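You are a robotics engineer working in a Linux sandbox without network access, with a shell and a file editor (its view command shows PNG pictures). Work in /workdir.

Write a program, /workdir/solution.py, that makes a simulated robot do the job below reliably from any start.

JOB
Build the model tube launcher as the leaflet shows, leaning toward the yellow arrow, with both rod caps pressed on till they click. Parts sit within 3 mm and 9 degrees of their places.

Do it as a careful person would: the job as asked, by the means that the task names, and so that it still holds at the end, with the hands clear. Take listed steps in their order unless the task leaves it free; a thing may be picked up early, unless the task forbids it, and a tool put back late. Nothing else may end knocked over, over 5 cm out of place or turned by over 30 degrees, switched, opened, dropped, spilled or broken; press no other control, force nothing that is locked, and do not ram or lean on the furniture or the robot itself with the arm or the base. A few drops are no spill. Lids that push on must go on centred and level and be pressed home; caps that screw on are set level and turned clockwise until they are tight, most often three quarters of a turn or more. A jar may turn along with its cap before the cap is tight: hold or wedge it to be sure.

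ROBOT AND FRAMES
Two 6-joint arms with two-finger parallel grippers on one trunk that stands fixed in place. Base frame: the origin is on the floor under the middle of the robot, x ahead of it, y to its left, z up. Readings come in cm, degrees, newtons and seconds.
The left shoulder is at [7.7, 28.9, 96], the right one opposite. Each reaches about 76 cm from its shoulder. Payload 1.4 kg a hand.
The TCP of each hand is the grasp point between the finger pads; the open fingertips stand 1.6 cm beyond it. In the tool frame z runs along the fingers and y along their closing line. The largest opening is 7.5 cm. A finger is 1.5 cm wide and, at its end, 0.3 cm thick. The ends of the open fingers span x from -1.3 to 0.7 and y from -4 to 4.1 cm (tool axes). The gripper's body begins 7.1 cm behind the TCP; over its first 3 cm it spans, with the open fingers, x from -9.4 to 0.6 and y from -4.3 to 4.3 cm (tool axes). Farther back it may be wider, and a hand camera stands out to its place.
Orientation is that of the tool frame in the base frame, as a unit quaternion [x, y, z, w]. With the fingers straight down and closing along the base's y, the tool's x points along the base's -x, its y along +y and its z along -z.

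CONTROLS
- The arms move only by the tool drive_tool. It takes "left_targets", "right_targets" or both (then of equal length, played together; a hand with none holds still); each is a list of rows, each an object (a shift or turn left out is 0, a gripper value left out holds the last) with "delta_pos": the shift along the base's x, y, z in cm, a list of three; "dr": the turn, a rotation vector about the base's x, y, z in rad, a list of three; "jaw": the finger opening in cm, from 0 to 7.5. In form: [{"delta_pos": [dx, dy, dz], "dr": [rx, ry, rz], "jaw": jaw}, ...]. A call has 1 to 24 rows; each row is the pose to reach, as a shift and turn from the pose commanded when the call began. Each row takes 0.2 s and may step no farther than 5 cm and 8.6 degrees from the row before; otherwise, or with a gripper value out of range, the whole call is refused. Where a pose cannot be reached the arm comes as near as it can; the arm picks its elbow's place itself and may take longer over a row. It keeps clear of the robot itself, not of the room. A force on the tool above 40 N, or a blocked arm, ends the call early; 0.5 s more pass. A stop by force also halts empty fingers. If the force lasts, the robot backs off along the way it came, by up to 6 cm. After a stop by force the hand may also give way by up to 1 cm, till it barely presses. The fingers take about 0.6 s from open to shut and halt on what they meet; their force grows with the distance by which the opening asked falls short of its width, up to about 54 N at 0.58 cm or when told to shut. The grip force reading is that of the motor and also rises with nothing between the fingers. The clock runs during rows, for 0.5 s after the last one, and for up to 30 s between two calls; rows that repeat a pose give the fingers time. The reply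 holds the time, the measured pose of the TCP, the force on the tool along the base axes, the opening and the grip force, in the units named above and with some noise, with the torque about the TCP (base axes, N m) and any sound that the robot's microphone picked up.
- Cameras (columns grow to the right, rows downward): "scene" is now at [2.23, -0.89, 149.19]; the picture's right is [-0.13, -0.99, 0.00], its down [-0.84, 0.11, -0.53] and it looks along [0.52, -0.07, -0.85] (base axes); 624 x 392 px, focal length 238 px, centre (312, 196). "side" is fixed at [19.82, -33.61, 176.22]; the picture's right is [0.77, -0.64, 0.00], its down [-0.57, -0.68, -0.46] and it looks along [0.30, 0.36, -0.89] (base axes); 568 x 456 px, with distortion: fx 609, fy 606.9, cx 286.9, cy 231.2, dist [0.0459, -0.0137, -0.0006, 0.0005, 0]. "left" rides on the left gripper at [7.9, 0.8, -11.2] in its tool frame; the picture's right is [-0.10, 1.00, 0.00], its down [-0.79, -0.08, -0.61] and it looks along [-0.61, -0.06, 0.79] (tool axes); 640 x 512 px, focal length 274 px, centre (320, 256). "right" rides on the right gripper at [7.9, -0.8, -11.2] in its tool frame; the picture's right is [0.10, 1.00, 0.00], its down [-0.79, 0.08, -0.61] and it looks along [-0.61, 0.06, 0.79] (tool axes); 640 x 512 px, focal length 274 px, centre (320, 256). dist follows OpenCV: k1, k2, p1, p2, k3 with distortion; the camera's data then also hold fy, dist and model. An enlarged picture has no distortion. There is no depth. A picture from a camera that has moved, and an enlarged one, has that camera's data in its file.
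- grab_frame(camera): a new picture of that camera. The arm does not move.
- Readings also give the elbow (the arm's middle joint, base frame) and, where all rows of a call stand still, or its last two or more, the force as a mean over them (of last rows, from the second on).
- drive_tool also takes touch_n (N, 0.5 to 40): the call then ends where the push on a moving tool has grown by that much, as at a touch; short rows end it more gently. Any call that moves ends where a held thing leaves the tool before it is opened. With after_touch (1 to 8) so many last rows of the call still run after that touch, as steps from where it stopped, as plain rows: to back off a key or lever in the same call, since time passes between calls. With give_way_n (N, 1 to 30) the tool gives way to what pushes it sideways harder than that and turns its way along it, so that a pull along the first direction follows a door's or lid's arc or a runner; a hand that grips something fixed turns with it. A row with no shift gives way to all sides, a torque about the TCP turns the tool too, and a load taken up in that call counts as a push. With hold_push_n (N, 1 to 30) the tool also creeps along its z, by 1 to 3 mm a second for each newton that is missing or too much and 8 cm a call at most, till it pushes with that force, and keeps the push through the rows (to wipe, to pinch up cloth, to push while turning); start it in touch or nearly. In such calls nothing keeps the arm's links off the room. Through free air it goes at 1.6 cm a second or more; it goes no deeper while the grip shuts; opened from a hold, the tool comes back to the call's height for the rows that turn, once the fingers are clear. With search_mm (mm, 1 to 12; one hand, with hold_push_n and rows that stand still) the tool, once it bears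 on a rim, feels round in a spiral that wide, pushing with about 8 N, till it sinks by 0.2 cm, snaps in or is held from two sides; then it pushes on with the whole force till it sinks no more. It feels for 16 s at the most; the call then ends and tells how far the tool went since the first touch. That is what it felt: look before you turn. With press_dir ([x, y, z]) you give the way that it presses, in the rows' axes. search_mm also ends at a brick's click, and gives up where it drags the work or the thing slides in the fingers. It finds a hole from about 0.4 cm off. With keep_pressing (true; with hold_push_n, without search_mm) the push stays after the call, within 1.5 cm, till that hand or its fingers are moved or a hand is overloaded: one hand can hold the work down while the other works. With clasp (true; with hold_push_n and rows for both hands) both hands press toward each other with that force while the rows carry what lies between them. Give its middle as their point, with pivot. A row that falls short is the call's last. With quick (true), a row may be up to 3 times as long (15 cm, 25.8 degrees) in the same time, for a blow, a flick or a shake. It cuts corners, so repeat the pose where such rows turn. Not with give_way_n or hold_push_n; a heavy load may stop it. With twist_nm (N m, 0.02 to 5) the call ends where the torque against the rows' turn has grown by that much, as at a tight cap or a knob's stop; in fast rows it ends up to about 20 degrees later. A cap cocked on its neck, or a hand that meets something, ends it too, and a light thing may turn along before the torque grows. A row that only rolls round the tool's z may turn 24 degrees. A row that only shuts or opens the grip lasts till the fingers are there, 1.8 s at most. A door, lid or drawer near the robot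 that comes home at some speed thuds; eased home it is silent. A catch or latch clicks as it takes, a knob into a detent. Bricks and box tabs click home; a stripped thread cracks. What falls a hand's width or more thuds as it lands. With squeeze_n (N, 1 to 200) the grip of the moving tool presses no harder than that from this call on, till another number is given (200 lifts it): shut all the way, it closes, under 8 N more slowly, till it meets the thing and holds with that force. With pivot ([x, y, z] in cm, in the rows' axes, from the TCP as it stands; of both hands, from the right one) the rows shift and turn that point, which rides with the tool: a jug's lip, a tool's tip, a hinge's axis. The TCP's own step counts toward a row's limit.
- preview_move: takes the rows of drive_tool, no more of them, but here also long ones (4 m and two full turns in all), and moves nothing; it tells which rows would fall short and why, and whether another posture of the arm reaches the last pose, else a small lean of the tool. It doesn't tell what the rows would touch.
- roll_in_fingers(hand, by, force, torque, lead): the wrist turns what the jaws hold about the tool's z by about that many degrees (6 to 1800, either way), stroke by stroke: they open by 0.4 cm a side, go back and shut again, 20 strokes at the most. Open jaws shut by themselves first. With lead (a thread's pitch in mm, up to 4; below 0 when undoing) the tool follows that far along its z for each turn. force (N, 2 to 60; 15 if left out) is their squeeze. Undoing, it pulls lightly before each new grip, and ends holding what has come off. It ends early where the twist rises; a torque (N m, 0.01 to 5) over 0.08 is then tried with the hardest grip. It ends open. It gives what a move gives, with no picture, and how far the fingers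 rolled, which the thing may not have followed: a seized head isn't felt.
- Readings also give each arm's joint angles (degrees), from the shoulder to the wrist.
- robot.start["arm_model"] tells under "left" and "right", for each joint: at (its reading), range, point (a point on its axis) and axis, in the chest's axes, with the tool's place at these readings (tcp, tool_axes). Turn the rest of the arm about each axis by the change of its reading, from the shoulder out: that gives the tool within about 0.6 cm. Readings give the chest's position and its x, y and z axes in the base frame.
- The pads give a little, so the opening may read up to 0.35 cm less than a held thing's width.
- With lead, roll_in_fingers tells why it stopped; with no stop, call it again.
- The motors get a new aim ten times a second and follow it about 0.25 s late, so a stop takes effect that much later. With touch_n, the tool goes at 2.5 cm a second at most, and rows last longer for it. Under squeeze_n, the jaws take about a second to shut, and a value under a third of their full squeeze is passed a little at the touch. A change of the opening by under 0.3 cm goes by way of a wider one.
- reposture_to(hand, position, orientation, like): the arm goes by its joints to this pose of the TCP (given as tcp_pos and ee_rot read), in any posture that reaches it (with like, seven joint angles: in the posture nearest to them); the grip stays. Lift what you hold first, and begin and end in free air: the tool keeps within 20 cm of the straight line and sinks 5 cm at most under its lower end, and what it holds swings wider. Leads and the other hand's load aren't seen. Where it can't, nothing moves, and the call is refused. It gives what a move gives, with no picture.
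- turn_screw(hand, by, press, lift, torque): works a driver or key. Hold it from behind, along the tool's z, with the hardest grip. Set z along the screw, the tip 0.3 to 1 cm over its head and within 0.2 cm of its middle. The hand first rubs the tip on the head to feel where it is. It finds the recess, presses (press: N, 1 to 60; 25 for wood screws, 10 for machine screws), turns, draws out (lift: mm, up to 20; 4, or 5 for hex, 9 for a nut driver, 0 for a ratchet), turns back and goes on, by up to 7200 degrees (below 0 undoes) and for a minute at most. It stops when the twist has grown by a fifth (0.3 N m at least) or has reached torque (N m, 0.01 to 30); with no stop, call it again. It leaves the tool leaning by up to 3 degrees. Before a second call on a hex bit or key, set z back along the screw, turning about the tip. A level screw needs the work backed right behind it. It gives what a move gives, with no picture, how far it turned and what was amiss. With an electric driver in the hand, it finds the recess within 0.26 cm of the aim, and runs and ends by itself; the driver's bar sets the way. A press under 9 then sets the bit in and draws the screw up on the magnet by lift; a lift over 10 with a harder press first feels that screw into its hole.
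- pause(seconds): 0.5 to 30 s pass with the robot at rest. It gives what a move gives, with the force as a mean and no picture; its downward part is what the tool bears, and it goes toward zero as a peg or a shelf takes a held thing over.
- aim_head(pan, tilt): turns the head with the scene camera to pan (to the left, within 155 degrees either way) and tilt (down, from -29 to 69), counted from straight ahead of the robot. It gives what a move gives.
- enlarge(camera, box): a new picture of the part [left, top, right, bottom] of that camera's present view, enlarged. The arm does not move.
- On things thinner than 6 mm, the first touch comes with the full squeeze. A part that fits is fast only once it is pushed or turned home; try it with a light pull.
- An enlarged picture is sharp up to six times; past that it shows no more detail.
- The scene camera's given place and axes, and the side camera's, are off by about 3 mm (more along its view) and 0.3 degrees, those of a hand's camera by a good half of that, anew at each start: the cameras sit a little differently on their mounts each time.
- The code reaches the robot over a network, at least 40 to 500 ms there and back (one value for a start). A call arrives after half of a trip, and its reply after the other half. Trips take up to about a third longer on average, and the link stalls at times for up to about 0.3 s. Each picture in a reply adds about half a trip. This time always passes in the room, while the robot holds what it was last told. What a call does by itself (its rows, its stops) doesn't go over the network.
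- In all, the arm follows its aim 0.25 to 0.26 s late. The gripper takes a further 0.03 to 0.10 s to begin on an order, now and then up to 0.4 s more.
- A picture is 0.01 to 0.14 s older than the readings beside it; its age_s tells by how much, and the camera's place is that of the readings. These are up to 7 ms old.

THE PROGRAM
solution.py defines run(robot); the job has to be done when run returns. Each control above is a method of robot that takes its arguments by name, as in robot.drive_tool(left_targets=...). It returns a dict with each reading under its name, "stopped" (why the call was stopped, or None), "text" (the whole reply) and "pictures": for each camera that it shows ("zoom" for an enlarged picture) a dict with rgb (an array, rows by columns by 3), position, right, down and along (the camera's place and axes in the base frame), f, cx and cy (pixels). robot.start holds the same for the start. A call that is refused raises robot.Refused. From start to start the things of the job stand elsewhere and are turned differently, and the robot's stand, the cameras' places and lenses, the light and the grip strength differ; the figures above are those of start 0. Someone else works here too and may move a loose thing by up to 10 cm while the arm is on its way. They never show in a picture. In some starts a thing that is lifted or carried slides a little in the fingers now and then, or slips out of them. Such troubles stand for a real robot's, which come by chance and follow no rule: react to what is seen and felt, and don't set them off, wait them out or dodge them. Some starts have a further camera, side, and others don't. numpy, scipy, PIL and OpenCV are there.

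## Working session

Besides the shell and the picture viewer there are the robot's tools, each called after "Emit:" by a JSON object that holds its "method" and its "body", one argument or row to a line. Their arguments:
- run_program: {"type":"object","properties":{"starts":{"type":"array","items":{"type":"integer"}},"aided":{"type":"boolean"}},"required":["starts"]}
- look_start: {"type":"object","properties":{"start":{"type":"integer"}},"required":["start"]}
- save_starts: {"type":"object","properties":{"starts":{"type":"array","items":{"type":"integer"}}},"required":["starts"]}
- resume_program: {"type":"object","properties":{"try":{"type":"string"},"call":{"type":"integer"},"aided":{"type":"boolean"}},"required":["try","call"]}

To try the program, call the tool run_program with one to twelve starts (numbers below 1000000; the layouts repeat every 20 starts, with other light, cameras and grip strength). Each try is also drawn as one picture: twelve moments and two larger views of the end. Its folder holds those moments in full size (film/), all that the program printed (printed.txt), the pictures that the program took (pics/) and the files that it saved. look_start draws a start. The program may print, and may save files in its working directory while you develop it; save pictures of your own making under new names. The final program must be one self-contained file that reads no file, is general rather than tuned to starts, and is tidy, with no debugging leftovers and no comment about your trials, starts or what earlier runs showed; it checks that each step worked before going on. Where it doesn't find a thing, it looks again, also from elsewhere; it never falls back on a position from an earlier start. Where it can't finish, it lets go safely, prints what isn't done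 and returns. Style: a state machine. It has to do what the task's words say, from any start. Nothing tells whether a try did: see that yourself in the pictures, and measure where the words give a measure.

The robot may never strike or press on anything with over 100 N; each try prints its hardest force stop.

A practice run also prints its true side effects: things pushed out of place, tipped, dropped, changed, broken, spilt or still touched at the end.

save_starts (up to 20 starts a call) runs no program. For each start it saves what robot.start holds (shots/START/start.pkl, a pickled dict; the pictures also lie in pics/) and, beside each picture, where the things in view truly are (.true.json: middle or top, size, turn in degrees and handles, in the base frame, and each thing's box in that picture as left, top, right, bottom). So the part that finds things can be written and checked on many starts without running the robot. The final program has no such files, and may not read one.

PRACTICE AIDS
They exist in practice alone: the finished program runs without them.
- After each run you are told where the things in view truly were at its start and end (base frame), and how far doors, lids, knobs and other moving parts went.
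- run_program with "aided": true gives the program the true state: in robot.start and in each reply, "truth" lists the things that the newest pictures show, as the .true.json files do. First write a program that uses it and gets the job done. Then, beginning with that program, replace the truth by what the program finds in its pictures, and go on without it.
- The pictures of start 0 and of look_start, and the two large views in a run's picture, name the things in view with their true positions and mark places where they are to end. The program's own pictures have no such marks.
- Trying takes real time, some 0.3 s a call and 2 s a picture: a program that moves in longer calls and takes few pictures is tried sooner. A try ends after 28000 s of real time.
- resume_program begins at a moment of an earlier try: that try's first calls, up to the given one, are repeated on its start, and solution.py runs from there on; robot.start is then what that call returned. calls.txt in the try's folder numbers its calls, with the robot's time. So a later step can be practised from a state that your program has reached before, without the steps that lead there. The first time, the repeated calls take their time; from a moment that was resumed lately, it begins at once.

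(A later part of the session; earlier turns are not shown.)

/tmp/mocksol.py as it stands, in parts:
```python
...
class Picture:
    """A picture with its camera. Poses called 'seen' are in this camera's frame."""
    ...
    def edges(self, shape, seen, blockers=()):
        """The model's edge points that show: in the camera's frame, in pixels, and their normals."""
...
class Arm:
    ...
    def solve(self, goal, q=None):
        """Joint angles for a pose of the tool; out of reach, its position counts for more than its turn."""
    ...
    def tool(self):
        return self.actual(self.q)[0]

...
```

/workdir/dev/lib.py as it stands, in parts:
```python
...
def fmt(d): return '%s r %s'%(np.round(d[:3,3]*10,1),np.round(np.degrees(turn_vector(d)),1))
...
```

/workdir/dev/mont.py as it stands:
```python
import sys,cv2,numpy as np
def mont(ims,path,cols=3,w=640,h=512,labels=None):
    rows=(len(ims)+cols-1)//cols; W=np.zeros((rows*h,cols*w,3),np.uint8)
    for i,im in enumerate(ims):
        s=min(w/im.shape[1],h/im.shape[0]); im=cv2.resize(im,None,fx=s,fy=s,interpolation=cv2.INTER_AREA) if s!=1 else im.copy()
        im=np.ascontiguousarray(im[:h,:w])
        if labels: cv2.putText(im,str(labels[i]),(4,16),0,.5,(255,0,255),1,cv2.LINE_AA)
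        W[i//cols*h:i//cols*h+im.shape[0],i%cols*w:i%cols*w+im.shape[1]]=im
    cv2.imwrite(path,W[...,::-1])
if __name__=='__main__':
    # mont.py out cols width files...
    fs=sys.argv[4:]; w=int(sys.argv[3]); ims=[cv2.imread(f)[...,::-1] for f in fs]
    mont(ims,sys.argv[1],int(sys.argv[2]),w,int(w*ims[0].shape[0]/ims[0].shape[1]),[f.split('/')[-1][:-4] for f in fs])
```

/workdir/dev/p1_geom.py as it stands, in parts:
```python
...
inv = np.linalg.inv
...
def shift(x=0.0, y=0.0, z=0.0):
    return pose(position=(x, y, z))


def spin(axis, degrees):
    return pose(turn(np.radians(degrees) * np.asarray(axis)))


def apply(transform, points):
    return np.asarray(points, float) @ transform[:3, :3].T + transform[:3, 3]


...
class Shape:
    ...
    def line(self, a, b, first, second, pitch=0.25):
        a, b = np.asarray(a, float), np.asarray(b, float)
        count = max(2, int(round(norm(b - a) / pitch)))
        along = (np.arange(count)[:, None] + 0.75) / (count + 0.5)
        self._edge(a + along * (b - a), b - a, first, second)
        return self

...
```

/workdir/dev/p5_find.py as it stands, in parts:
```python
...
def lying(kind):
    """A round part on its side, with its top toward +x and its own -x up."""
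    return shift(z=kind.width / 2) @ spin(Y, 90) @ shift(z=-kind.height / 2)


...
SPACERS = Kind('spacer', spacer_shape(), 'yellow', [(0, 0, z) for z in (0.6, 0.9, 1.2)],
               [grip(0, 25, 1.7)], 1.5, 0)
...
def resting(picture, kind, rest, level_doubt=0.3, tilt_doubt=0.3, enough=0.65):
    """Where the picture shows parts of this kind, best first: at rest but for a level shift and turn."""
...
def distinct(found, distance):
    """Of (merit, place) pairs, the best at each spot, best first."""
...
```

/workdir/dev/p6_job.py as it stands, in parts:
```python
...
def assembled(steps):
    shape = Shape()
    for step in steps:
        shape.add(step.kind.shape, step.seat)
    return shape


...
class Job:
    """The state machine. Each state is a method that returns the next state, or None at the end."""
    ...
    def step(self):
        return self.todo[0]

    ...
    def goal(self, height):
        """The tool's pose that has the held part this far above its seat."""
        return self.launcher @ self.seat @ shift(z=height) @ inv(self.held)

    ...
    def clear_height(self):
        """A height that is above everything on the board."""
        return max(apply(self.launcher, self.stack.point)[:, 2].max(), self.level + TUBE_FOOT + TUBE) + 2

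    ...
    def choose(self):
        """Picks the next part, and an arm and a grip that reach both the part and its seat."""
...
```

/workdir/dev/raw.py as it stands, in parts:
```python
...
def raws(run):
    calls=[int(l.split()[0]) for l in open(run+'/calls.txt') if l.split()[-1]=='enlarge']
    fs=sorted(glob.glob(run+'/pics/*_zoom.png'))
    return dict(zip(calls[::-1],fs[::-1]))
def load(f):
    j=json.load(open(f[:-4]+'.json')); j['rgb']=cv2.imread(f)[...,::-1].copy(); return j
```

```bash
cd /workdir; ls runs | tail -12; for s in 40 41 42 43; do echo "=== $s"; grep -nE "DROP|Trouble|rough|CLOSE|look_around|Not done|lay_down" runs/028_start$s/log.txt | cut -c1-200 | head -24; done; cat dev/raw.py dev/t_fall.py
```

```text
025_start46
025_start47
025_start48
026_start40
026_start41
026_start42
026_start43
027_start45
028_start40
028_start41
028_start42
028_start43
=== 40
32:DROP spacer [ 42.16   2.91  91.02]
34:Trouble: dropped
38:Trouble: the spacer is not in its place
55:#113 look_around 
56:  #117 rough [ 37.30   0.00  75.60] [ 0.93  0.36 -0.02]; [ 37.30   0.00  75.60] [-0.93 -0.36  0.02]; [ 43.30   2.10  75.40] [ 0.02 -1.00 -0.00]
57:  #120 CLOSE 
58:  #122 CLOSE 
59:  #124 CLOSE [ 43.80   2.40  74.30] [ 0.01  1.00 -0.02]
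62:Trouble: the spacer is not where it was
67:#133 look_around 
68:  #135 rough [ 37.30   0.00  75.50] [ 0.93  0.36 -0.02]; [ 43.40   2.50  75.30] [-0.02  1.00  0.00]; [ 37.50   0.10  75.60] [-0.93 -0.37 -0.01]
69:  #138 CLOSE 
70:  #142 CLOSE [ 44.00   2.40  74.40] [ 0.01 -1.00 -0.02]
73:Trouble: the spacer is not where it was
78:#149 look_around 
79:  #151 rough [ 43.30   2.00  75.30] [ 0.01 -1.00 -0.00]; [ 37.30   0.00  75.60] [ 0.93  0.36 -0.02]; [ 37.50   0.10  75.60] [-0.93 -0.37 -0.01]
80:  #154 CLOSE [ 43.80   2.40  74.30] [ 0.01  1.00 -0.03]; [ 41.30   2.00  78.50] [-0.01 -1.00  0.02]
83:Trouble: the spacer is not where it was
88:#163 look_around 
89:  #165 rough [ 37.30   0.00  75.60] [ 0.94  0.35 -0.03]; [ 43.40   2.40  75.30] [-0.01  1.00  0.00]; [ 43.40   2.00  75.30] [ 0.03 -1.00 -0.00]
90:  #168 CLOSE 
91:  #173 CLOSE [ 43.90   2.50  74.40] [ 0.02 -1.00 -0.04]
94:Trouble: the spacer is not where it was
99:#180 look_around 
=== 41
30:DROP spacer [42.60 -1.36 90.14]
32:Trouble: dropped
36:Trouble: the spacer is not in its place
52:#106 look_around 
53:  #110 rough [45.70 -0.40 74.80] [ 0.95  0.32 -0.01]; [ 42.90   3.20  74.70] [ 0.03 -1.00 -0.00]; [47.20 -0.10 75.10] [ 0.03 -1.00  0.00]
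54:  #112 CLOSE 
55:  #114 CLOSE [ 43.60   3.70  73.70] [ 0.01  1.00 -0.02]
58:Trouble: the spacer is not where it was
63:#121 look_around 
64:  #123 rough [45.70 -0.40 75.00] [ 0.95  0.32 -0.01]; [ 43.00   3.20  74.70] [ 0.03 -1.00 -0.00]; [ 43.00   3.60  74.70] [-0.01  1.00  0.00]
65:  #125 CLOSE 
66:  #127 CLOSE [ 43.80   3.70  73.50] [ 0.00  1.00 -0.02]
69:Trouble: the spacer is not where it was
74:#134 look_around 
75:  #136 rough [ 43.00   3.30  74.70] [ 0.02 -1.00 -0.00]; [45.60 -0.30 75.20] [ 0.94  0.33 -0.01]; [ 43.00   3.90  74.70] [-0.00  1.00  0.00]
76:  #139 CLOSE [ 43.60   3.70  73.70] [ 0.01  1.00 -0.02]; [ 43.60   3.70  73.70] [ 0.01 -1.00 -0.01]
79:Trouble: the spacer is not where it was
84:#148 look_around 
85:  #150 rough [ 43.00   3.20  74.70] [ 0.02 -1.00 -0.00]; [45.70 -0.40 75.10] [ 0.95  0.32 -0.01]; [46.80 -0.20 73.90] [-0.91 -0.41  0.01]
86:  #153 CLOSE [ 43.70   3.70  73.70] [ 0.01  1.00 -0.02]
89:Trouble: the spacer is not where it was
94:#160 look_around 
95:  #162 rough [47.20 -0.20 75.20] [ 0.05 -1.00  0.00]; [ 43.00   3.30  74.70] [ 0.02 -1.00 -0.00]; [45.80 -0.40 74.80] [ 0.95  0.32 -0.01]
96:  #165 CLOSE 
=== 42
34:DROP spacer [ 43.02   3.79  91.91]
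35:Trouble: dropped
39:Trouble: the spacer is not in its place
56:#117 look_around 
57:  #121 rough [ 36.20   4.00  75.20] [ 0.96 -0.28  0.01]; [ 43.00   3.20  75.90] [ 0.01 -1.00 -0.00]; [ 43.00   3.70  75.90] [ 0.01  1.00  0.00]
58:  #124 CLOSE [ 36.00   3.80  75.60] [-0.96  0.28  0.00]; [ 36.10   3.80  75.50] [ 0.96 -0.28 -0.00]
63:DROP spacer [ 41.04   0.11  91.29]
65:Trouble: dropped
68:Trouble: the right arm has no straight way to its goal
71:Trouble: the right arm has no straight way to its goal
74:Trouble: the right arm has no straight way to its goal
77:Trouble: the right arm has no straight way to its goal
80:Trouble: the right arm has no straight way to its goal
83:Trouble: the right arm has no straight way to its goal
86:Trouble: the right arm has no straight way to its goal
88:Not done: spacer, guide plate, rod cap, rod cap, red tube, blue tube, red tube, blue tube, red tube, blue tube
=== 43
32:DROP spacer [43.49 -4.95 89.55]
34:Trouble: dropped
38:Trouble: the spacer is not in its place
54:#112 look_around 
55:  #116 rough [43.60 -6.10 75.40] [ 1.00  0.07  0.02]; [ 43.40   2.30  75.20] [ 0.02 -1.00 -0.00]; [ 43.40   2.60  75.20] [-0.00  1.00  0.00]
56:  #118 CLOSE [43.40 -6.10 75.50] [-1.00 -0.06  0.00]; [43.50 -6.10 75.50] [ 1.00  0.06 -0.00]
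60:Trouble: the fingers do not get round the spacer
65:#130 look_around 
66:  #132 rough [43.70 -6.10 75.40] [ 1.00  0.08  0.02]; [ 43.50   2.90  75.30] [-0.01  1.00  0.00]; [43.70 -6.10 75.30] [-1.00 -0.08 -0.02]
67:  #134 CLOSE [43.50 -6.10 75.50] [ 1.00  0.06  0.00]; [43.50 -6.20 75.50] [-1.00 -0.06  0.00]
71:Trouble: the fingers do not get round the spacer
76:#146 look_around 
77:  #148 rough [43.70 -6.10 75.40] [ 1.00  0.07  0.02]; [ 43.50   2.80  75.20] [-0.02  1.00  0.00]; [43.70 -6.10 75.40] [-1.00 -0.08 -0.02]
78:  #150 CLOSE [43.50 -6.10 75.60] [-1.00 -0.06  0.00]; [43.50 -6.10 75.50] [ 1.00  0.06 -0.00]
82:Trouble: the fingers do not get round the spacer
87:#162 look_around 
88:  #164 rough [ 43.50   2.40  75.20] [ 0.01 -1.00 -0.00]; [43.70 -6.10 75.30] [ 1.00  0.08  0.02]; [43.70 -6.10 75.30] [-1.00 -0.07 -0.02]
89:  #167 CLOSE [ 44.30   2.60  74.10] [-0.00  1.00 -0.02]
92:Trouble: the spacer is not where it was
97:#174 look_around 
98:  #176 rough [43.70 -6.10 75.30] [ 1.00  0.08  0.02]; [ 43.50   2.30  75.20] [ 0.02 -1.00 -0.00]; [ 43.50   2.80  75.30] [-0.02  1.00  0.00]
99:  #178 CLOSE [43.50 -6.10 75.60] [-1.00 -0.06  0.00]; [43.50 -6.10 75.50] [ 1.00  0.06  0.00]
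103:Trouble: the fingers do not get round the spacer
108:#190 look_around 
import sys,glob,json,cv2,numpy as np
def raws(run):
    calls=[int(l.split()[0]) for l in open(run+'/calls.txt') if l.split()[-1]=='enlarge']
    fs=sorted(glob.glob(run+'/pics/*_zoom.png'))
    return dict(zip(calls[::-1],fs[::-1]))
def load(f):
    j=json.load(open(f[:-4]+'.json')); j['rgb']=cv2.imread(f)[...,::-1].copy(); return j
from lib import *
import time
for s in (40,41,42,43):
    run=f'/workdir/runs/026_start{s}'; R=raws(run); cs=sorted(R); pics=[Picture(load(R[c])) for c in cs[-3:-1]]
    S=pickle.load(open(sorted(glob.glob(run+'/state*.pkl'))[0],'rb')); j=Job.__new__(Job); j.mount=S['mount']; j.launcher=S['launcher']; j.stack=Shape().add(MOUNT.shape, shift(z=-PEG_FOOT))
    T=pickle.load(open(run+'/truth.pkl','rb'))
    for kind in (SPACERS,CAPS,RED_TUBE,BLUE_TUBE):
        t=time.time(); rests=[shift(),lying(kind)]; found=[]
        for pic,rest in product(pics,rests): found+=resting(pic,kind,shift(z=j.level+.6)@rest,1.0,3)
        print(s,kind.name,'%.0fs'%(time.time()-t),'; '.join('%.2f %s %s'%(m,np.round(apply(p,(0,0,kind.height/2)),1),'L%.0f'%np.degrees(np.arctan2(p[1,2],p[0,2])) if lies(p) else 'U') for m,p in distinct(found,kind.size)[:7]))
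        print('      true',[(x['centre'],x['tilt']) for x in T if x['name'].replace('launch ','')==kind.name])
```

```bash
cd /workdir; sed -n 56,70p runs/028_start42/log.txt | cut -c1-220; sed -n 54,64p runs/028_start43/log.txt | cut -c1-220; cat dev/lib.py; cat > dev/t_close.py <<'E'
from lib import *
from raw import raws, load
import time
for s in (40,41,42,43):
    run=f'/workdir/runs/028_start{s}'; R=raws(run)
    F=[f for f in pickle.load(open(run+'/fits.pkl','rb')) if f['state']=='find']
    print(s,[(f['call'],len(f['out'])) for f in F][:12], F[0]['level'])
    T=pickle.load(open(run+'/truth.pkl','rb')) if os.path.exists(run+'/truth.pkl') else []
    print([(x['name'],x['centre'],x['tilt']) for x in T if 'spacer' in x['name']])
E
cd dev; python3 t_close.py
```

```text
#117 look_around 
  #121 rough [ 36.20   4.00  75.20] [ 0.96 -0.28  0.01]; [ 43.00   3.20  75.90] [ 0.01 -1.00 -0.00]; [ 43.00   3.70  75.90] [ 0.01  1.00  0.00]
  #124 CLOSE [ 36.00   3.80  75.60] [-0.96  0.28  0.00]; [ 36.10   3.80  75.50] [ 0.96 -0.28 -0.00]
#124 choose spacer t=276 
  #130 see 18.7 3.6 -26.0 r 0.3 -0.7 0.1  (1.00/60 -0.1 -3.6 2.0 r 0.1 0.5 0)
  #132 see 5.7 2.8 -5.1 r 0.1 -0.3 0.2  (1.00/60 0 -1.2 3.3 r -0.2 -0.2 0.0)
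#135 carry open 1.29
DROP spacer [ 41.04   0.11  91.29]
  #138 heard 'thud'
Trouble: dropped
#140 recover spacer t=319 open 0.00
#141 revisit 
Trouble: the right arm has no straight way to its goal
#141 recover spacer t=320 open 2.21
#141 revisit 
#112 look_around 
  #116 rough [43.60 -6.10 75.40] [ 1.00  0.07  0.02]; [ 43.40   2.30  75.20] [ 0.02 -1.00 -0.00]; [ 43.40   2.60  75.20] [-0.00  1.00  0.00]
  #118 CLOSE [43.40 -6.10 75.50] [-1.00 -0.06  0.00]; [43.50 -6.10 75.50] [ 1.00  0.06 -0.00]
#118 choose spacer t=250 
  #120 see -15.4 -0.2 -28.8 r -0.2 0.3 -0.1  (0.93/96 0.2 0.1 -0.3 r 0.2 0.2 0.0)
  #122 see -19.7 0.1 -21.6 r -0.3 -2.3 0.6  (0.94/96 2.1 -0.5 0.9 r 0 -0.3 0)
Trouble: the fingers do not get round the spacer
#126 recover spacer t=270 open 3.49
#126 survey 
   loose {'spacer': [], 'guide plate': [[43.2, 21.5, 74.9, 0]], 'rod cap': [[44.2, -21.4, 75.0, 0], [44.2, -26.9, 75.0, 0]], 'red tube': [[52.1, -12.4, 75.4, 0], [58.1, -17.2, 75.4, 0], [58.1, -12.4, 75.4, 0]], 'blue tub
#130 choose spacer t=278 
import sys,pickle,glob,json,os
src=''.join(open('/workdir/dev/'+f+'.py').read() for f in('p1_geom','p2_models','p3_fit','p4_arm','p5_find','p6_job'))
exec(src)
from raw import raws,load
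from mont import mont
np.set_printoptions(precision=2,suppress=True,linewidth=170)
def draw(pic,items,up=1,box=None):
    im=np.ascontiguousarray(np.clip(pic.rgb,0,255).astype(np.uint8))
    if up!=1: im=cv2.resize(im,None,fx=up,fy=up,interpolation=cv2.INTER_CUBIC)
    for shape,seen,bl in items:
        _,px,n=pic.edges(shape,seen,bl)
        if len(px):
            o,c=pic.edge_offsets(px,n,2)
            for (u,v),oo in zip((px+.5)*up-.5,o): cv2.circle(im,(int(round(u*16)),int(round(v*16))),16,(0,255,255) if abs(oo)<.9 else (255,255,0) if up>1 else (255,0,0),-1,cv2.LINE_AA,4)
    if box is not None:
        u,v,r=[int(a*up) for a in box]; im=im[max(v-r,0):v+r,max(u-r,0):u+r]
    return im
def stack(n,skip=()):
    s=Shape().add(CRADLE.shape)
    for i,st in enumerate(leaflet()[:n]):
        if i and i not in skip: s.add(st.kind.shape,st.seat)
    return s
def fmt(d): return '%s r %s'%(np.round(d[:3,3]*10,1),np.round(np.degrees(turn_vector(d)),1))
from scipy.spatial import cKDTree
def joint(FN,p,pics,seen,blocks=None,fixed=(),reaches=(6,4,3,2,2,2),prior=(3000,3000,3000,10,10,10)):
    names=list(p); sh=FN(p); blocks=blocks or [()]*len(pics); seen0=list(seen); tot=np.zeros(6*len(pics))
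    for reach in reaches:
        A=[];b=[];W=[]
        var=[]
        for nm in names: q=dict(p); q[nm]+=1e-4; var.append(FN(q))
        for j,pic in enumerate(pics):
            pts,px,n=pic.edges(sh,seen[j],blocks[j]); o,c=pic.edge_offsets(px,n,reach)
            pull=np.column_stack([n,-(n*pts[:,:2]).sum(1)/pts[:,2]])*pic.f/pts[:,2:]; pl=pull@seen[j][:3,:3]
            J=np.zeros((len(pts),len(names)+6*len(pics))); J[:,len(names)+6*j:][:,:6]=np.hstack([np.cross(apply(inv(seen[j]),pts),pl),pl])
            for a,nm in enumerate(names):
                p2=pic.edges(var[a],seen[j],blocks[j])[0]; d,ix=cKDTree(p2).query(pts)
                J[:,a]=np.where(d<1e-3,((p2[ix]-pts)*pull).sum(1)/1e-4,0)
            A.append(J);b.append(o);W.append(np.minimum(c/.08,1))
        A=np.vstack(A);b=np.concatenate(b);W=np.concatenate(W); x=np.zeros(A.shape[1])
        rg=np.array([30 if nm not in fixed else 1e8 for nm in names]+list(prior)*len(pics),float)
        for wd in np.array([1,.6,.4,.3])*reach:
            w=W/(1+((b-A@x)/wd)**2)**2; x=np.linalg.solve(A.T@(A*w[:,None])+np.diag(rg),A.T@(w*b)-rg*np.r_[np.zeros(len(names)),tot])
        tot+=x[len(names):]
        for a,nm in enumerate(names): p[nm]+=x[a]
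        for j in range(len(pics)): s=x[len(names)+6*j:][:6]; seen[j]=seen[j]@pose(turn(s[:3]),s[3:])
        sh=FN(p)
    print({n:round(float(v),3) for n,v in p.items()},'inl %.2f'%np.mean(abs(b-A@x)<.9)); return sh
40 [(117, 4), (120, 0), (122, 0), (124, 1), (135, 4), (138, 0), (142, 1), (151, 3), (154, 2), (165, 4), (168, 0), (173, 1)] 75.06646260194462
[]
41 [(110, 5), (112, 0), (114, 1), (123, 6), (125, 0), (127, 1), (136, 6), (139, 2), (150, 6), (153, 1), (162, 5), (165, 0)] 74.3990867348844
[]
42 [(121, 4), (124, 2)] 75.60620316397561
[]
43 [(116, 4), (118, 2), (132, 4), (134, 2), (148, 4), (150, 2), (164, 4), (167, 1), (176, 4), (178, 2), (192, 4), (194, 2)] 74.96403312438925
[]
```

```bash
cd /workdir/dev; cat > t_close.py <<'E'
from lib import *
import time
ims=[]
for s,c in ((40,120),(41,112),(43,118),(43,122),(40,124),(42,124)):
    run=f'/workdir/runs/028_start{s}'; R=raws(run); ims.append(R[c])
os.system('python3 mont.py ../pics/m0.png 3 520 '+' '.join(ims))
E
python3 t_close.py
```

```text
(no output)
```

View /workdir/pics/m0.png

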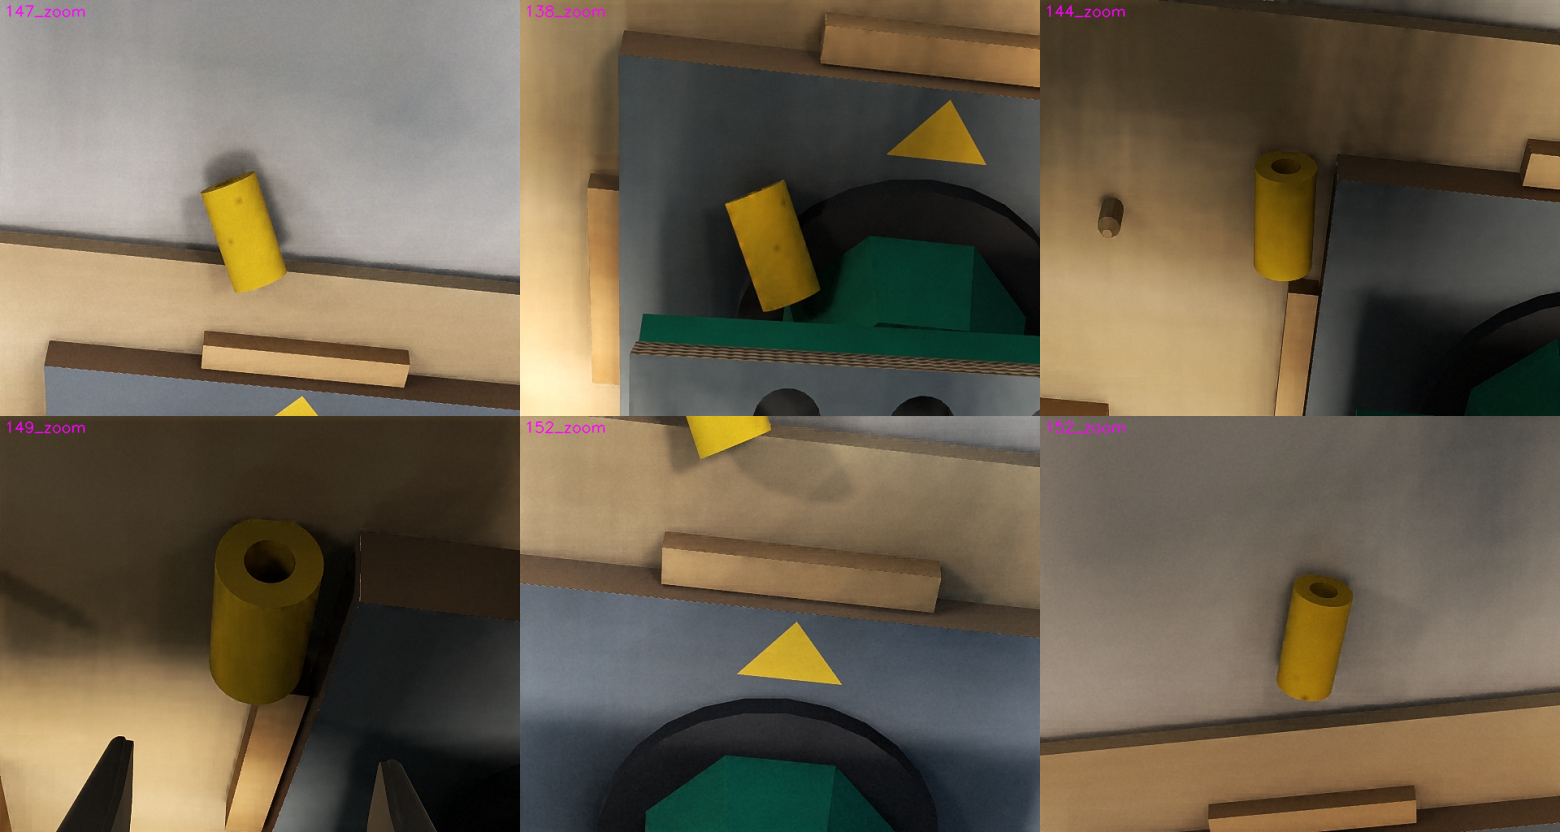

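```bash
cd /workdir/dev; cat > t_close.py <<'E'
from lib import *
import time
for s,cs in ((40,(120,122,124,138,142,168)),(41,(112,114,125,127,139,165)),(43,(118,167)),(42,(124,))):
  run=f'/workdir/runs/028_start{s}'; R=raws(run)
  F={f['call']:f for f in pickle.load(open(run+'/fits.pkl','rb')) if f['state']=='find'}
  for c in cs:
    f=F[c]; pic=Picture(load(R[c])); pic.camera=f['camera']; kind=SPACERS
    for name,tilts,td in (('a',(0,),5),('b',(0,),15),('c',(0,20,-20),8)):
        t=time.time(); found=[]
        rests=[shift()]+[shift(z=kind.width/2)@spin(Y,a)@shift(z=-kind.width/2)@lying(kind) for a in tilts]
        for lv,rest in product((-.8,0,1.2,2.2),rests): found+=resting(pic,kind,shift(z=f['level']+lv)@rest,.6,td)
        print(s,c,name,'%.0fs'%(time.time()-t),'; '.join('%.2f n%d %s %s'%(m,len(pic.edges(kind.shape,inv(pic.camera)@p)[0]),np.round(apply(p,(0,0,kind.height/2))-(0,0,f['level']),1),p[:3,2]) for m,p in distinct(found,kind.size)[:2]))
E
python3 t_close.py
```

```text
40 120 a 3s 
40 120 b 3s 0.73 n99 [37.7  0.2  0.2] [-0.84 -0.43 -0.33]
40 120 c 9s 0.97 n77 [37.7  0.2  0.3] [0.84 0.43 0.34]; 0.79 n99 [37.7  0.2  0.3] [-0.84 -0.43 -0.34]
40 122 a 4s 
40 122 b 4s 
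40 122 c 8s 0.99 n78 [37.7  0.2  0.2] [0.84 0.43 0.34]; 0.81 n99 [37.7  0.2  0.3] [-0.84 -0.43 -0.34]
40 124 a 3s 0.68 n44 [43.8  2.4 -0.8] [ 0.01  1.   -0.02]
40 124 b 4s 
40 124 c 7s 0.68 n44 [43.8  2.6 -0.6] [ 0.05 -0.99 -0.09]
40 138 a 5s 
40 138 b 5s 0.78 n99 [37.7  0.2  0.3] [-0.84 -0.43 -0.35]
40 138 c 9s 1.00 n77 [37.7  0.2  0.3] [0.84 0.43 0.35]; 0.81 n98 [37.7  0.2  0.3] [-0.84 -0.43 -0.34]
40 142 a 5s 0.68 n44 [44.   2.4 -0.7] [ 0.01 -1.   -0.02]
40 142 b 4s 0.68 n76 [44.   2.4 -0.7] [ 0.03 -1.   -0.06]; 0.66 n60 [44.   2.5 -0.7] [ 0.03  1.   -0.06]
40 142 c 9s 0.68 n44 [44.   2.4 -0.7] [ 0.02 -1.   -0.03]
40 168 a 4s 
40 168 b 6s 
40 168 c 10s 0.97 n77 [37.7  0.2  0.3] [0.84 0.43 0.34]; 0.83 n100 [37.7  0.2  0.3] [-0.84 -0.43 -0.34]
41 112 a 5s 
41 112 b 7s 
41 112 c 15s 1.00 n44 [45.5 -0.   2. ] [-0.8  -0.44 -0.4 ]; 1.00 n44 [45.4 -0.   2.1] [0.79 0.44 0.42]
41 114 a 7s 0.68 n44 [43.6  3.7 -0.7] [ 0.01  1.   -0.02]
41 114 b 5s 
41 114 c 14s 0.66 n76 [43.6  3.9 -0.7] [ 0.03  1.   -0.05]
41 125 a 6s 
41 125 b 5s 0.78 n44 [45.3 -0.1  2.4] [-0.79 -0.45 -0.41]
41 125 c 12s 1.00 n44 [45.5 -0.1  2. ] [0.79 0.45 0.41]; 1.00 n98 [45.4 -0.1  2.2] [-0.8  -0.45 -0.39]
41 127 a 5s 0.68 n44 [43.8  3.7 -0.9] [ 0.    1.   -0.02]
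41 127 b 4s 0.66 n44 [43.8  3.7 -0.9] [ 0.07 -0.99 -0.1 ]
41 127 c 10s 0.68 n44 [43.8  3.7 -0.9] [ 0.02  1.   -0.04]; 0.66 n44 [43.7  3.6 -0.7] [ 0.05 -1.   -0.08]
41 139 a 4s 0.68 n44 [43.6  3.7 -0.7] [ 0.01  1.   -0.02]; 0.68 n44 [43.6  3.7 -0.7] [ 0.01 -1.   -0.01]
41 139 b 5s 
41 139 c 12s 0.66 n44 [43.6  3.8 -0.7] [ 0.01  1.   -0.03]
41 165 a 5s 
41 165 b 5s 
41 165 c 11s 1.00 n44 [45.3 -0.1  2.2] [-0.8  -0.45 -0.4 ]; 1.00 n44 [45.3 -0.1  2.2] [0.8  0.45 0.41]
43 118 a 3s 0.91 n102 [43.4 -6.1  0.6] [-1.   -0.06  0.  ]; 0.88 n78 [43.5 -6.1  0.6] [ 1.    0.06 -0.  ]
43 118 b 3s 0.91 n102 [43.4 -6.1  0.6] [-1.   -0.06  0.  ]; 0.88 n78 [43.5 -6.1  0.6] [ 1.    0.06 -0.  ]
43 118 c 11s 0.91 n102 [43.4 -6.1  0.6] [-1.   -0.06  0.  ]; 0.88 n78 [43.5 -6.1  0.6] [ 1.    0.06 -0.  ]
43 167 a 2s 0.68 n44 [44.3  2.6 -0.9] [-0.    1.   -0.02]
43 167 b 2s 0.66 n76 [44.3  2.7 -0.9] [ 0.09 -0.99 -0.13]; 0.66 n44 [41.7  2.2  3.3] [-0.02 -1.    0.05]
43 167 c 5s 0.68 n44 [44.3  2.6 -0.9] [ 0.01  1.   -0.03]; 0.66 n44 [44.2  2.8 -0.7] [ 0.05 -1.   -0.08]
42 124 a 4s 0.98 n104 [36.   3.8 -0. ] [-0.96  0.28  0.  ]; 0.97 n80 [36.1  3.8 -0.1] [ 0.96 -0.28 -0.  ]
42 124 b 4s 0.98 n104 [36.   3.8 -0. ] [-0.96  0.28  0.  ]; 0.97 n80 [36.1  3.8 -0.1] [ 0.96 -0.28 -0.  ]
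42 124 c 9s 0.98 n104 [36.   3.8 -0. ] [-0.96  0.28  0.  ]; 0.97 n80 [36.1  3.8 -0.1] [ 0.96 -0.28 -0.  ]
```

```bash
cd /workdir/dev; cat mock.py | head -50; cat > t_way.py <<'E'
from lib import *
run='/workdir/runs/028_start42'
S=pickle.load(open(run+'/state124.pkl','rb')); L=pickle.load(open(run+'/log.pkl','rb'))
class R: start=S['start']; Refused=Exception
j=Job(R); j.mount,j.launcher,j.rack=S['mount'],S['launcher'],S['rack']
for a,d in zip(j.arms,S['arms']): vars(a).update(d)
a=j.arms[1]; print(a.low,a.high)
for l in L[-16:]: print(l['call'],l['side'],l['q'],l['state'])
E
python3 t_way.py
```

```text
import pickle,sys,os,types
import numpy as np
src=''.join(open('/workdir/dev/'+f+'.py').read() for f in('p1_geom','p2_models','p3_fit','p4_arm','p5_find','p6_job'))
open('/tmp/mocksol.py','w').write(src); sys.path.insert(0,'/tmp')
from mocksol import *
import mocksol as S
np.set_printoptions(precision=0,suppress=True,linewidth=170)
class R:
    class Refused(Exception): pass
    def __init__(s,n):
        s.start=pickle.load(open(f'/workdir/shots/{n}/start.pkl','rb')); s.r=dict(s.start); s.A={h:Arm(s,h) for h in('left','right')}; s.calls=0; s.rows=0; s.looks=0
        s.cmd={h:s.A[h].tool for h in s.A}; s.lo={h:s.A[h].q.copy() for h in s.A}; s.hi={h:s.A[h].q.copy() for h in s.A}; s.width=0; s.trace=[]
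    def drive_tool(s,**k):
        s.calls+=1
        for h,a in s.A.items():
            if h+'_targets' not in k: continue
            c0=s.cmd[h]; assert len(k[h+'_targets'])<=24
            for row in k[h+'_targets']:
                c=pose(turn(row['dr'])@c0[:3,:3],c0[:3,3]+row['delta_pos']); d=difference(c,s.cmd[h]); assert norm(d[:3])<5 and np.degrees(norm(d[3:]))<8.6
                s.cmd[h]=c; lo,hi=a.low.copy(),a.high.copy(); a.low=lo-5; a.high=hi+5; a.low[2]=2; o=a.solve(c); a.low,a.high=lo,hi; s.rows+=1
                if norm(difference(a.chain(o)[0],c))>.05: print('SHORT',h,o)
                B=a.BAND*a.load(a.q); a.q=np.clip(a.q,o-a.CENTRE-B,o-a.CENTRE+B); s.lo[h]=np.minimum(s.lo[h],a.q); s.hi[h]=np.maximum(s.hi[h],a.q)
                if 'jaw' in row: s.r[h+'_opening']=row['jaw'] or s.width
                s.trace.append((s.state,h,a.tool,s.r[h+'_opening']))
            t=a.tool; s.r[h+'_tcp_pos']=t[:3,3].tolist(); s.r[h+'_ee_rot']=Rotation.from_matrix(t[:3,:3]).as_quat().tolist(); s.r[h+'_joint angles']=np.insert(a.q,2,0).tolist()
        s.r['stopped']=None; s.r['text']=''; s.r['heard']='snap' if s.state=='press' else ''; return dict(s.r)
def loc(picture,shape,places,*a,**k): return types.SimpleNamespace(place=places[0],seen=np.eye(4),share=1.,count=200,merit=200)
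def look(self,*a,**k): self.robot.looks+=1
S.nose_slide=S.tail_swing=lambda *a: 0; S.shows=lambda *a: 1; S.locate=loc; Arm.look=look; Job.head_view=lambda *a: None
def start(n):
    r=R(n); j=Job(r); j.mount=shift(48.5,3,74.8); j.launcher=j.mount@shift(z=4.5); j.rack=shift(55,-16.8,74.8); at=lambda x,y,z=74.8: shift(x,y,z); r.state=''
    j.loose={CRADLE:[at(60.5,22)],BREECH_PLATE:[at(51.9,22)],GUIDE_PLATE:[at(43.1,22)],SPACERS:[at(44,-10),at(44,-15.5)],CAPS:[at(44,-21),at(44,-26.5)],
      RED_TUBE:[at(52,-12,75.1),at(58,-12,75.1),at(58,-16.8,75.1)],BLUE_TUBE:[at(52,-16.8,75.1),at(52,-21.6,75.1),at(58,-21.6,75.1)]}
    for a in j.arms: j.park(a)
    j.arm=j.arms[0]; return r,j
if __name__=='__main__':
  for n in map(int,sys.argv[1:]):
    r,j=start(n); st=j.choose; sq=0
    while st:
        name=r.state=st.__name__
        if j.todo: r.width=j.step.kind.width
        if name=='close': print(j.step.kind.name,j.arm.side,j.part[:3,3],'q',j.arm.q,end=' ')
        if name=='release': print('seat q',j.arm.q,r.calls,r.looks,r.rows)
        if name=='report' and not sq: sq=1; st=j.square; continue
        st=st()
    print(r.calls,r.looks,r.rows,r.lo,r.hi)
    print([np.round(t[2][:3,3],1).tolist() for t in r.trace if t[0]=='square'][::3])
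[-143.  -83.   24.  -83.    7. -113.] [168. 113. 170.  83. 173. 113.]
125 left [  3.51 -10.02 112.46  63.07  90.14   4.04] choose spacer
126 left [-35.15   0.25 103.08  64.82  80.48 -34.83] choose spacer
127 right [ 46.99   1.47 116.37  51.29 113.01 -48.19] approach spacer
128 right [ 65.92  27.88  93.08  49.84 120.71 -91.56] approach spacer
129 right [ 66.73  43.18 100.77  26.52 121.05 -96.36] approach spacer
131 right [ 67.1   47.21 100.4   23.32 121.33 -96.07] approach spacer
133 right [ 67.51  48.92  99.37  22.88 121.47 -95.4 ] approach spacer
134 right [ 67.51  48.92  99.37  22.82 121.47 -95.4 ] close spacer
135 right [ 67.51  44.83  99.05  26.94 121.47 -95.59] close spacer
136 right [  65.82   28.22  101.17   34.86  127.25 -101.58] carry spacer
137 right [  60.96   26.9   116.28    5.22  138.3  -112.55] carry spacer
138 right [  60.96   26.74  116.28    5.11  138.32 -112.6 ] carry spacer
140 right [  60.96   26.74  116.27    5.08  138.32 -112.6 ] carry spacer
141 right [  60.96   26.74  116.26    5.08  138.32 -112.6 ] recover spacer
142 right [ 25.53 -11.49 120.07  50.14 117.75 -38.01] give_up spacer
143 right [-39.26  -1.76 103.68  61.37  79.74 -36.65] give_up spacer
```

```bash
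cd /workdir/dev; cat > t_way.py <<'E'
from lib import *
run='/workdir/runs/028_start42'
S=pickle.load(open(run+'/state124.pkl','rb')); L=pickle.load(open(run+'/log.pkl','rb'))
class R: start=S['start']; Refused=Exception
j=Job(R); j.mount,j.launcher,j.rack=S['mount'],S['launcher'],S['rack']
for a,d in zip(j.arms,S['arms']): vars(a).update(d)
kinds = {k.name: k for k in globals().copy().values() if isinstance(k, Kind)}
j.loose = {kinds[k]: v for k, v in S['loose'].items()}
j.built, j.todo = j.todo[:S['built']], j.todo[S['built']:]; j.stack=assembled(j.built)
j.take_arm=lambda a: setattr(j,'arm',a)
j.choose(); a=j.arm; print(a.side,j.spot,fmt(j.hold),fmt(inv(j.step.seat)@j.seat))
j.held=inv(j.hold); E=np.array([0, 35, 80, 45, 90, 0.0])
print(a.solve(j.goal(6),E),a.solve(j.goal(9),E))
for q in ([60.96,26.74,116.26,5.08,138.32,-112.6],[67.51,44.83,99.05,26.94,121.47,-95.59]):
    a.q=np.array(q); print(a.tool[:3,3],a.solve(j.goal(9)))
    top=j.clear_height()+4; up=shift(z=top-a.tool[2,3])@a.tool; g=j.goal(9); over=shift(z=top-g[2,3])@g
    for g in (up,over):
        try: p=a.line(g,a.q,3); print('ok',p[-1]); a.q=p[-1]
        except Trouble as e: print(e,a.solve(g))
E
python3 t_way.py
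```

```text
right None [-12.9   0.   20.3] r [  0. 123.   0.] [-0.  0.  0.] r [  0.  -0. -30.]
[ 57.53  29.98 109.     4.64 165.54  72.36] [ 59.05  26.36 106.45  16.58 166.27  78.28]
[40.99  0.11 91.03] [  61.66   75.17   40.43   83.    173.   -113.  ]
ok [  60.96   22.48  113.59   12.01  138.32 -112.6 ]
the right arm has no straight way to its goal [  61.67   74.05   39.54   83.    173.   -113.  ]
[35.    4.74 79.58] [  61.74   75.21   40.66   83.    173.   -113.  ]
ok [ 67.51  30.27  86.31  54.25 121.47 -95.59]
the right arm has no straight way to its goal [  61.77   74.1    38.76   83.    173.   -113.  ]
```

```bash
cd /workdir/dev; python3 - <<'E'
import pickle,numpy as np
np.set_printoptions(precision=0,suppress=True,linewidth=170)
L=pickle.load(open('/workdir/runs/027_start45/log.pkl','rb'))
for l in L:
    if l['state'].startswith('release'): print(l['call'],l['side'],l['q'],l['state'])
E
cat t_reach.py; python3 mock.py 0
```

```text
221 right [ 32.  27. 106.  -6.  50. -51.] release red tube
222 right [ 34.  20. 106.   1.  51. -51.] release red tube
247 right [ 35.  22. 128. -41.  70. -24.] release blue tube
248 right [ 36.  13. 129. -33.  72. -24.] release blue tube
271 right [ 50.  29. 128. -55. 134.  15.] release red tube
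272 right [ 52.  20. 129. -46. 136.  16.] release red tube
297 right [ 35.  24. 115. -15.  53. -48.] release blue tube
298 right [ 36.  17. 116.  -9.  54. -46.] release blue tube
321 right [ 39.  21. 135. -47.  76. -22.] release red tube
322 right [ 41.  10. 135. -38.  78. -21.] release red tube
347 right [ 45.  23. 140. -61. 107.  -3.] release blue tube
348 right [ 48.  12. 141. -50. 110.  -2.] release blue tube
from mock import *
r,j=start(0); steps=leaflet(); q0=np.array([0, 35, 80, 45, 90, 0.0])
for i,h in ((2,1.7),(3,1.7),(5,1.15),(6,1.15),(7,8),(9,8),(10,8),(12,8)):
  for lean in (57,):
    st=steps[i]; hold=grip(0,lean,h)
    for a in j.arms:
        out=[]
        for yaw in (-90,-60,-30,0,30,60,90):
            seat=st.seat@spin(Z,yaw); g=[j.launcher@seat@shift(z=z)@hold for z in (0,7,12)]
            out.append('%d:%s'%(yaw,np.round(a.solve(g[0],q0)).astype(int).tolist() if all(a.reaches(x) for x in g) else '-'))
        print(st.kind.name,a.side,' '.join(out).replace(', ',','))
def lying(kind): return shift(z=kind.width/2)@spin(Y,90)@shift(z=-kind.height/2)
for xy in ((42,-10),(42,-22),(52,-8),(36,0),(36,-15)):
  for lean in (57,90,130):
    print(xy,lean,[''.join('x' if a.reaches(shift(*xy,74.8)@spin(Z,yaw)@lying(CAPS)@grip(0,lean,1)) else '.' for yaw in range(-180,180,15)) for a in j.arms])
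cradle left [60. 22. 75.] q [  6.  70.  42.  60.  71. -83.] seat q [ 30.  54.  63.  52.  73. -58.] 14 6 141
breech plate left [52. 22. 75.] q [  9.  54.  75.  49.  75. -80.] seat q [ 37.  36.  96.  19.  93. -56.] 29 15 271
spacer right [ 44. -10.  75.] q [ 30.  36. 107.  14. 102.  28.] seat q [ 52.  46.  78.  19. 127.  39.] 44 23 421
spacer right [ 44. -16.  75.] q [ 23.  32. 115.  10.  99.  21.] seat q [ 42.  30. 108.   1. 121.  30.] 57 31 537
guide plate left [43. 22. 75.] q [ 11.  37. 106.  34.  75. -78.] seat q [ 39.  30.  96.  25.  93. -55.] 71 38 686
rod cap right [ 44. -21.  75.] q [ 15.  30. 121.   5.  96.  13.] seat q [ 51.  46.  81.  32. 129.  39.] 88 45 840
rod cap right [ 44. -26.  75.] q [  6.  29. 123.   3.  92.   5.] seat q [ 44.  28. 109.   6. 115.  32.] 103 52 972
red tube right [ 52. -12.  75.] q [ 24.  37.  90.  25. 102.  21.] seat q [ 52.  35.  89.  15. 130.  36.] 117 61 1102
blue tube right [ 52. -17.  75.] q [18. 34. 96. 22. 99. 16.] seat q [ 49.  30.  97.  10. 128.  34.] 132 70 1241
red tube right [ 58. -12.  75.] q [ 21.  50.  68.  34. 100.  18.] seat q [ 47.  26. 104.   6. 127.  31.] 147 79 1398
blue tube right [ 52. -22.  75.] q [ 12.  31. 100.  19.  96.  10.] seat q [ 55.  33.  95.  13. 132.  39.] 161 88 1541
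red tube right [ 58. -17.  75.] q [16. 46. 75. 30. 98. 14.] seat q [ 52.  28. 103.   8. 130.  37.] 176 97 1695
blue tube right [ 58. -22.  75.] q [10. 43. 80. 27. 95.  9.] seat q [ 50.  24. 110.   3. 129.  34.] 192 106 1856
Done. The cradle is 0.0 degrees off the arrow.
205 110 2000 {'left': array([-37.,  -9.,  25.,  19.,  68., -92.]), 'right': array([-41., -18.,  24.,   1.,  81., -55.])} {'left': array([ 41.,  70., 111.,  81.,  94.,  33.]), 'right': array([ 61.,  54., 123.,  77., 136.,  46.])}
[[29.0, -47.0, 99.0], [31.9, -37.1, 98.5], [34.7, -27.7, 97.9], [36.4, -21.9, 97.6], [38.7, -14.2, 97.2], [40.5, -7.9, 96.9], [41.8, -3.5, 96.6], [42.5, -1.0, 96.5], [42.6, -0.6, 96.5], [42.6, -0.6, 94.1], [43.2, -0.7, 93.1], [44.3, -0.7, 90.6], [45.2, -0.7, 88.8], [45.5, -0.7, 88.2], [45.8, -0.7, 87.5], [46.1, -0.7, 86.8], [46.1, -0.7, 86.8], [46.1, -0.7, 86.8], [45.1, -0.6, 88.9], [43.9, -0.6, 91.6], [42.9, -0.6, 93.6], [42.3, -0.6, 94.9], [42.2, -0.6, 95.1]]
```

```bash
cd /workdir; grep -H "Trouble" runs/01[4-9]*/log.txt runs/02[0-5]*/log.txt 2>/dev/null | sed 's/runs\///; s/\/log.txt//' | cut -c1-150 | awk '{c[$0]++} END{for(k in c) print k, c[k]}' | sort | head -70
```

```text
014_start1:    raise Trouble('does not go in') 1
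014_start1:<run_path>.Trouble: does not go in 1
017_start13:Trouble: no cradle is to be seen 1
017_start13:Trouble: row 11 steps farther than a row can; nothing moved 4
017_start13:Trouble: the cradle is not where it was 4
017_start13:Trouble: the fingers missed the cradle 2
017_start14:Trouble: the blue tube does not sit in its place 1
017_start14:Trouble: the blue tube is not where it was 2
017_start14:Trouble: the launcher is not seen where it should be 5
017_start14:Trouble: the right arm stopped: stopped in row 7 (right hand): the arm was blocked; the commanded pose is now the measured one 1
017_start16:Trouble: no red tube is to be seen 4
017_start16:Trouble: row 1 steps farther than a row can; nothing moved 1
017_start16:Trouble: the launcher is not seen where it should be 2
017_start16:Trouble: the red tube does not sit in its place 1
018_start18:Trouble: the blue tube does not go in 1
018_start19:Trouble: the cradle is not where it was 8
018_start23:Trouble: the fingers do not get round the red tube 1
019_start32:Trouble: no arm reaches the blue tube and its place 8
019_start32:Trouble: the blue tube does not go in 3
019_start32:Trouble: the breech plate is not where it was 1
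019_start32:Trouble: the launcher is not seen where it should be 2
019_start36:Trouble: the launcher is not seen where it should be 2
022_start29:Trouble: the cradle is not in its place 1
022_start29:Trouble: the left arm stopped: stopped in row 8 (left hand): the held thing left the tool; the commanded pose is now the measured one 1
025_start44:Trouble: the right arm stopped: stopped in row 10 (right hand): the held thing left the tool; the commanded pose is now the measured one 1
025_start44:Trouble: the right arm stopped: stopped in row 13 (right hand): the held thing left the tool; the commanded pose is now the measured one 1
025_start44:Trouble: the rod cap is not in its place 2
025_start47:Trouble: the right arm stopped: stopped in row 14 (right hand): the held thing left the tool; the commanded pose is now the measured one 1
025_start47:Trouble: the rod cap is not in its place 1
```

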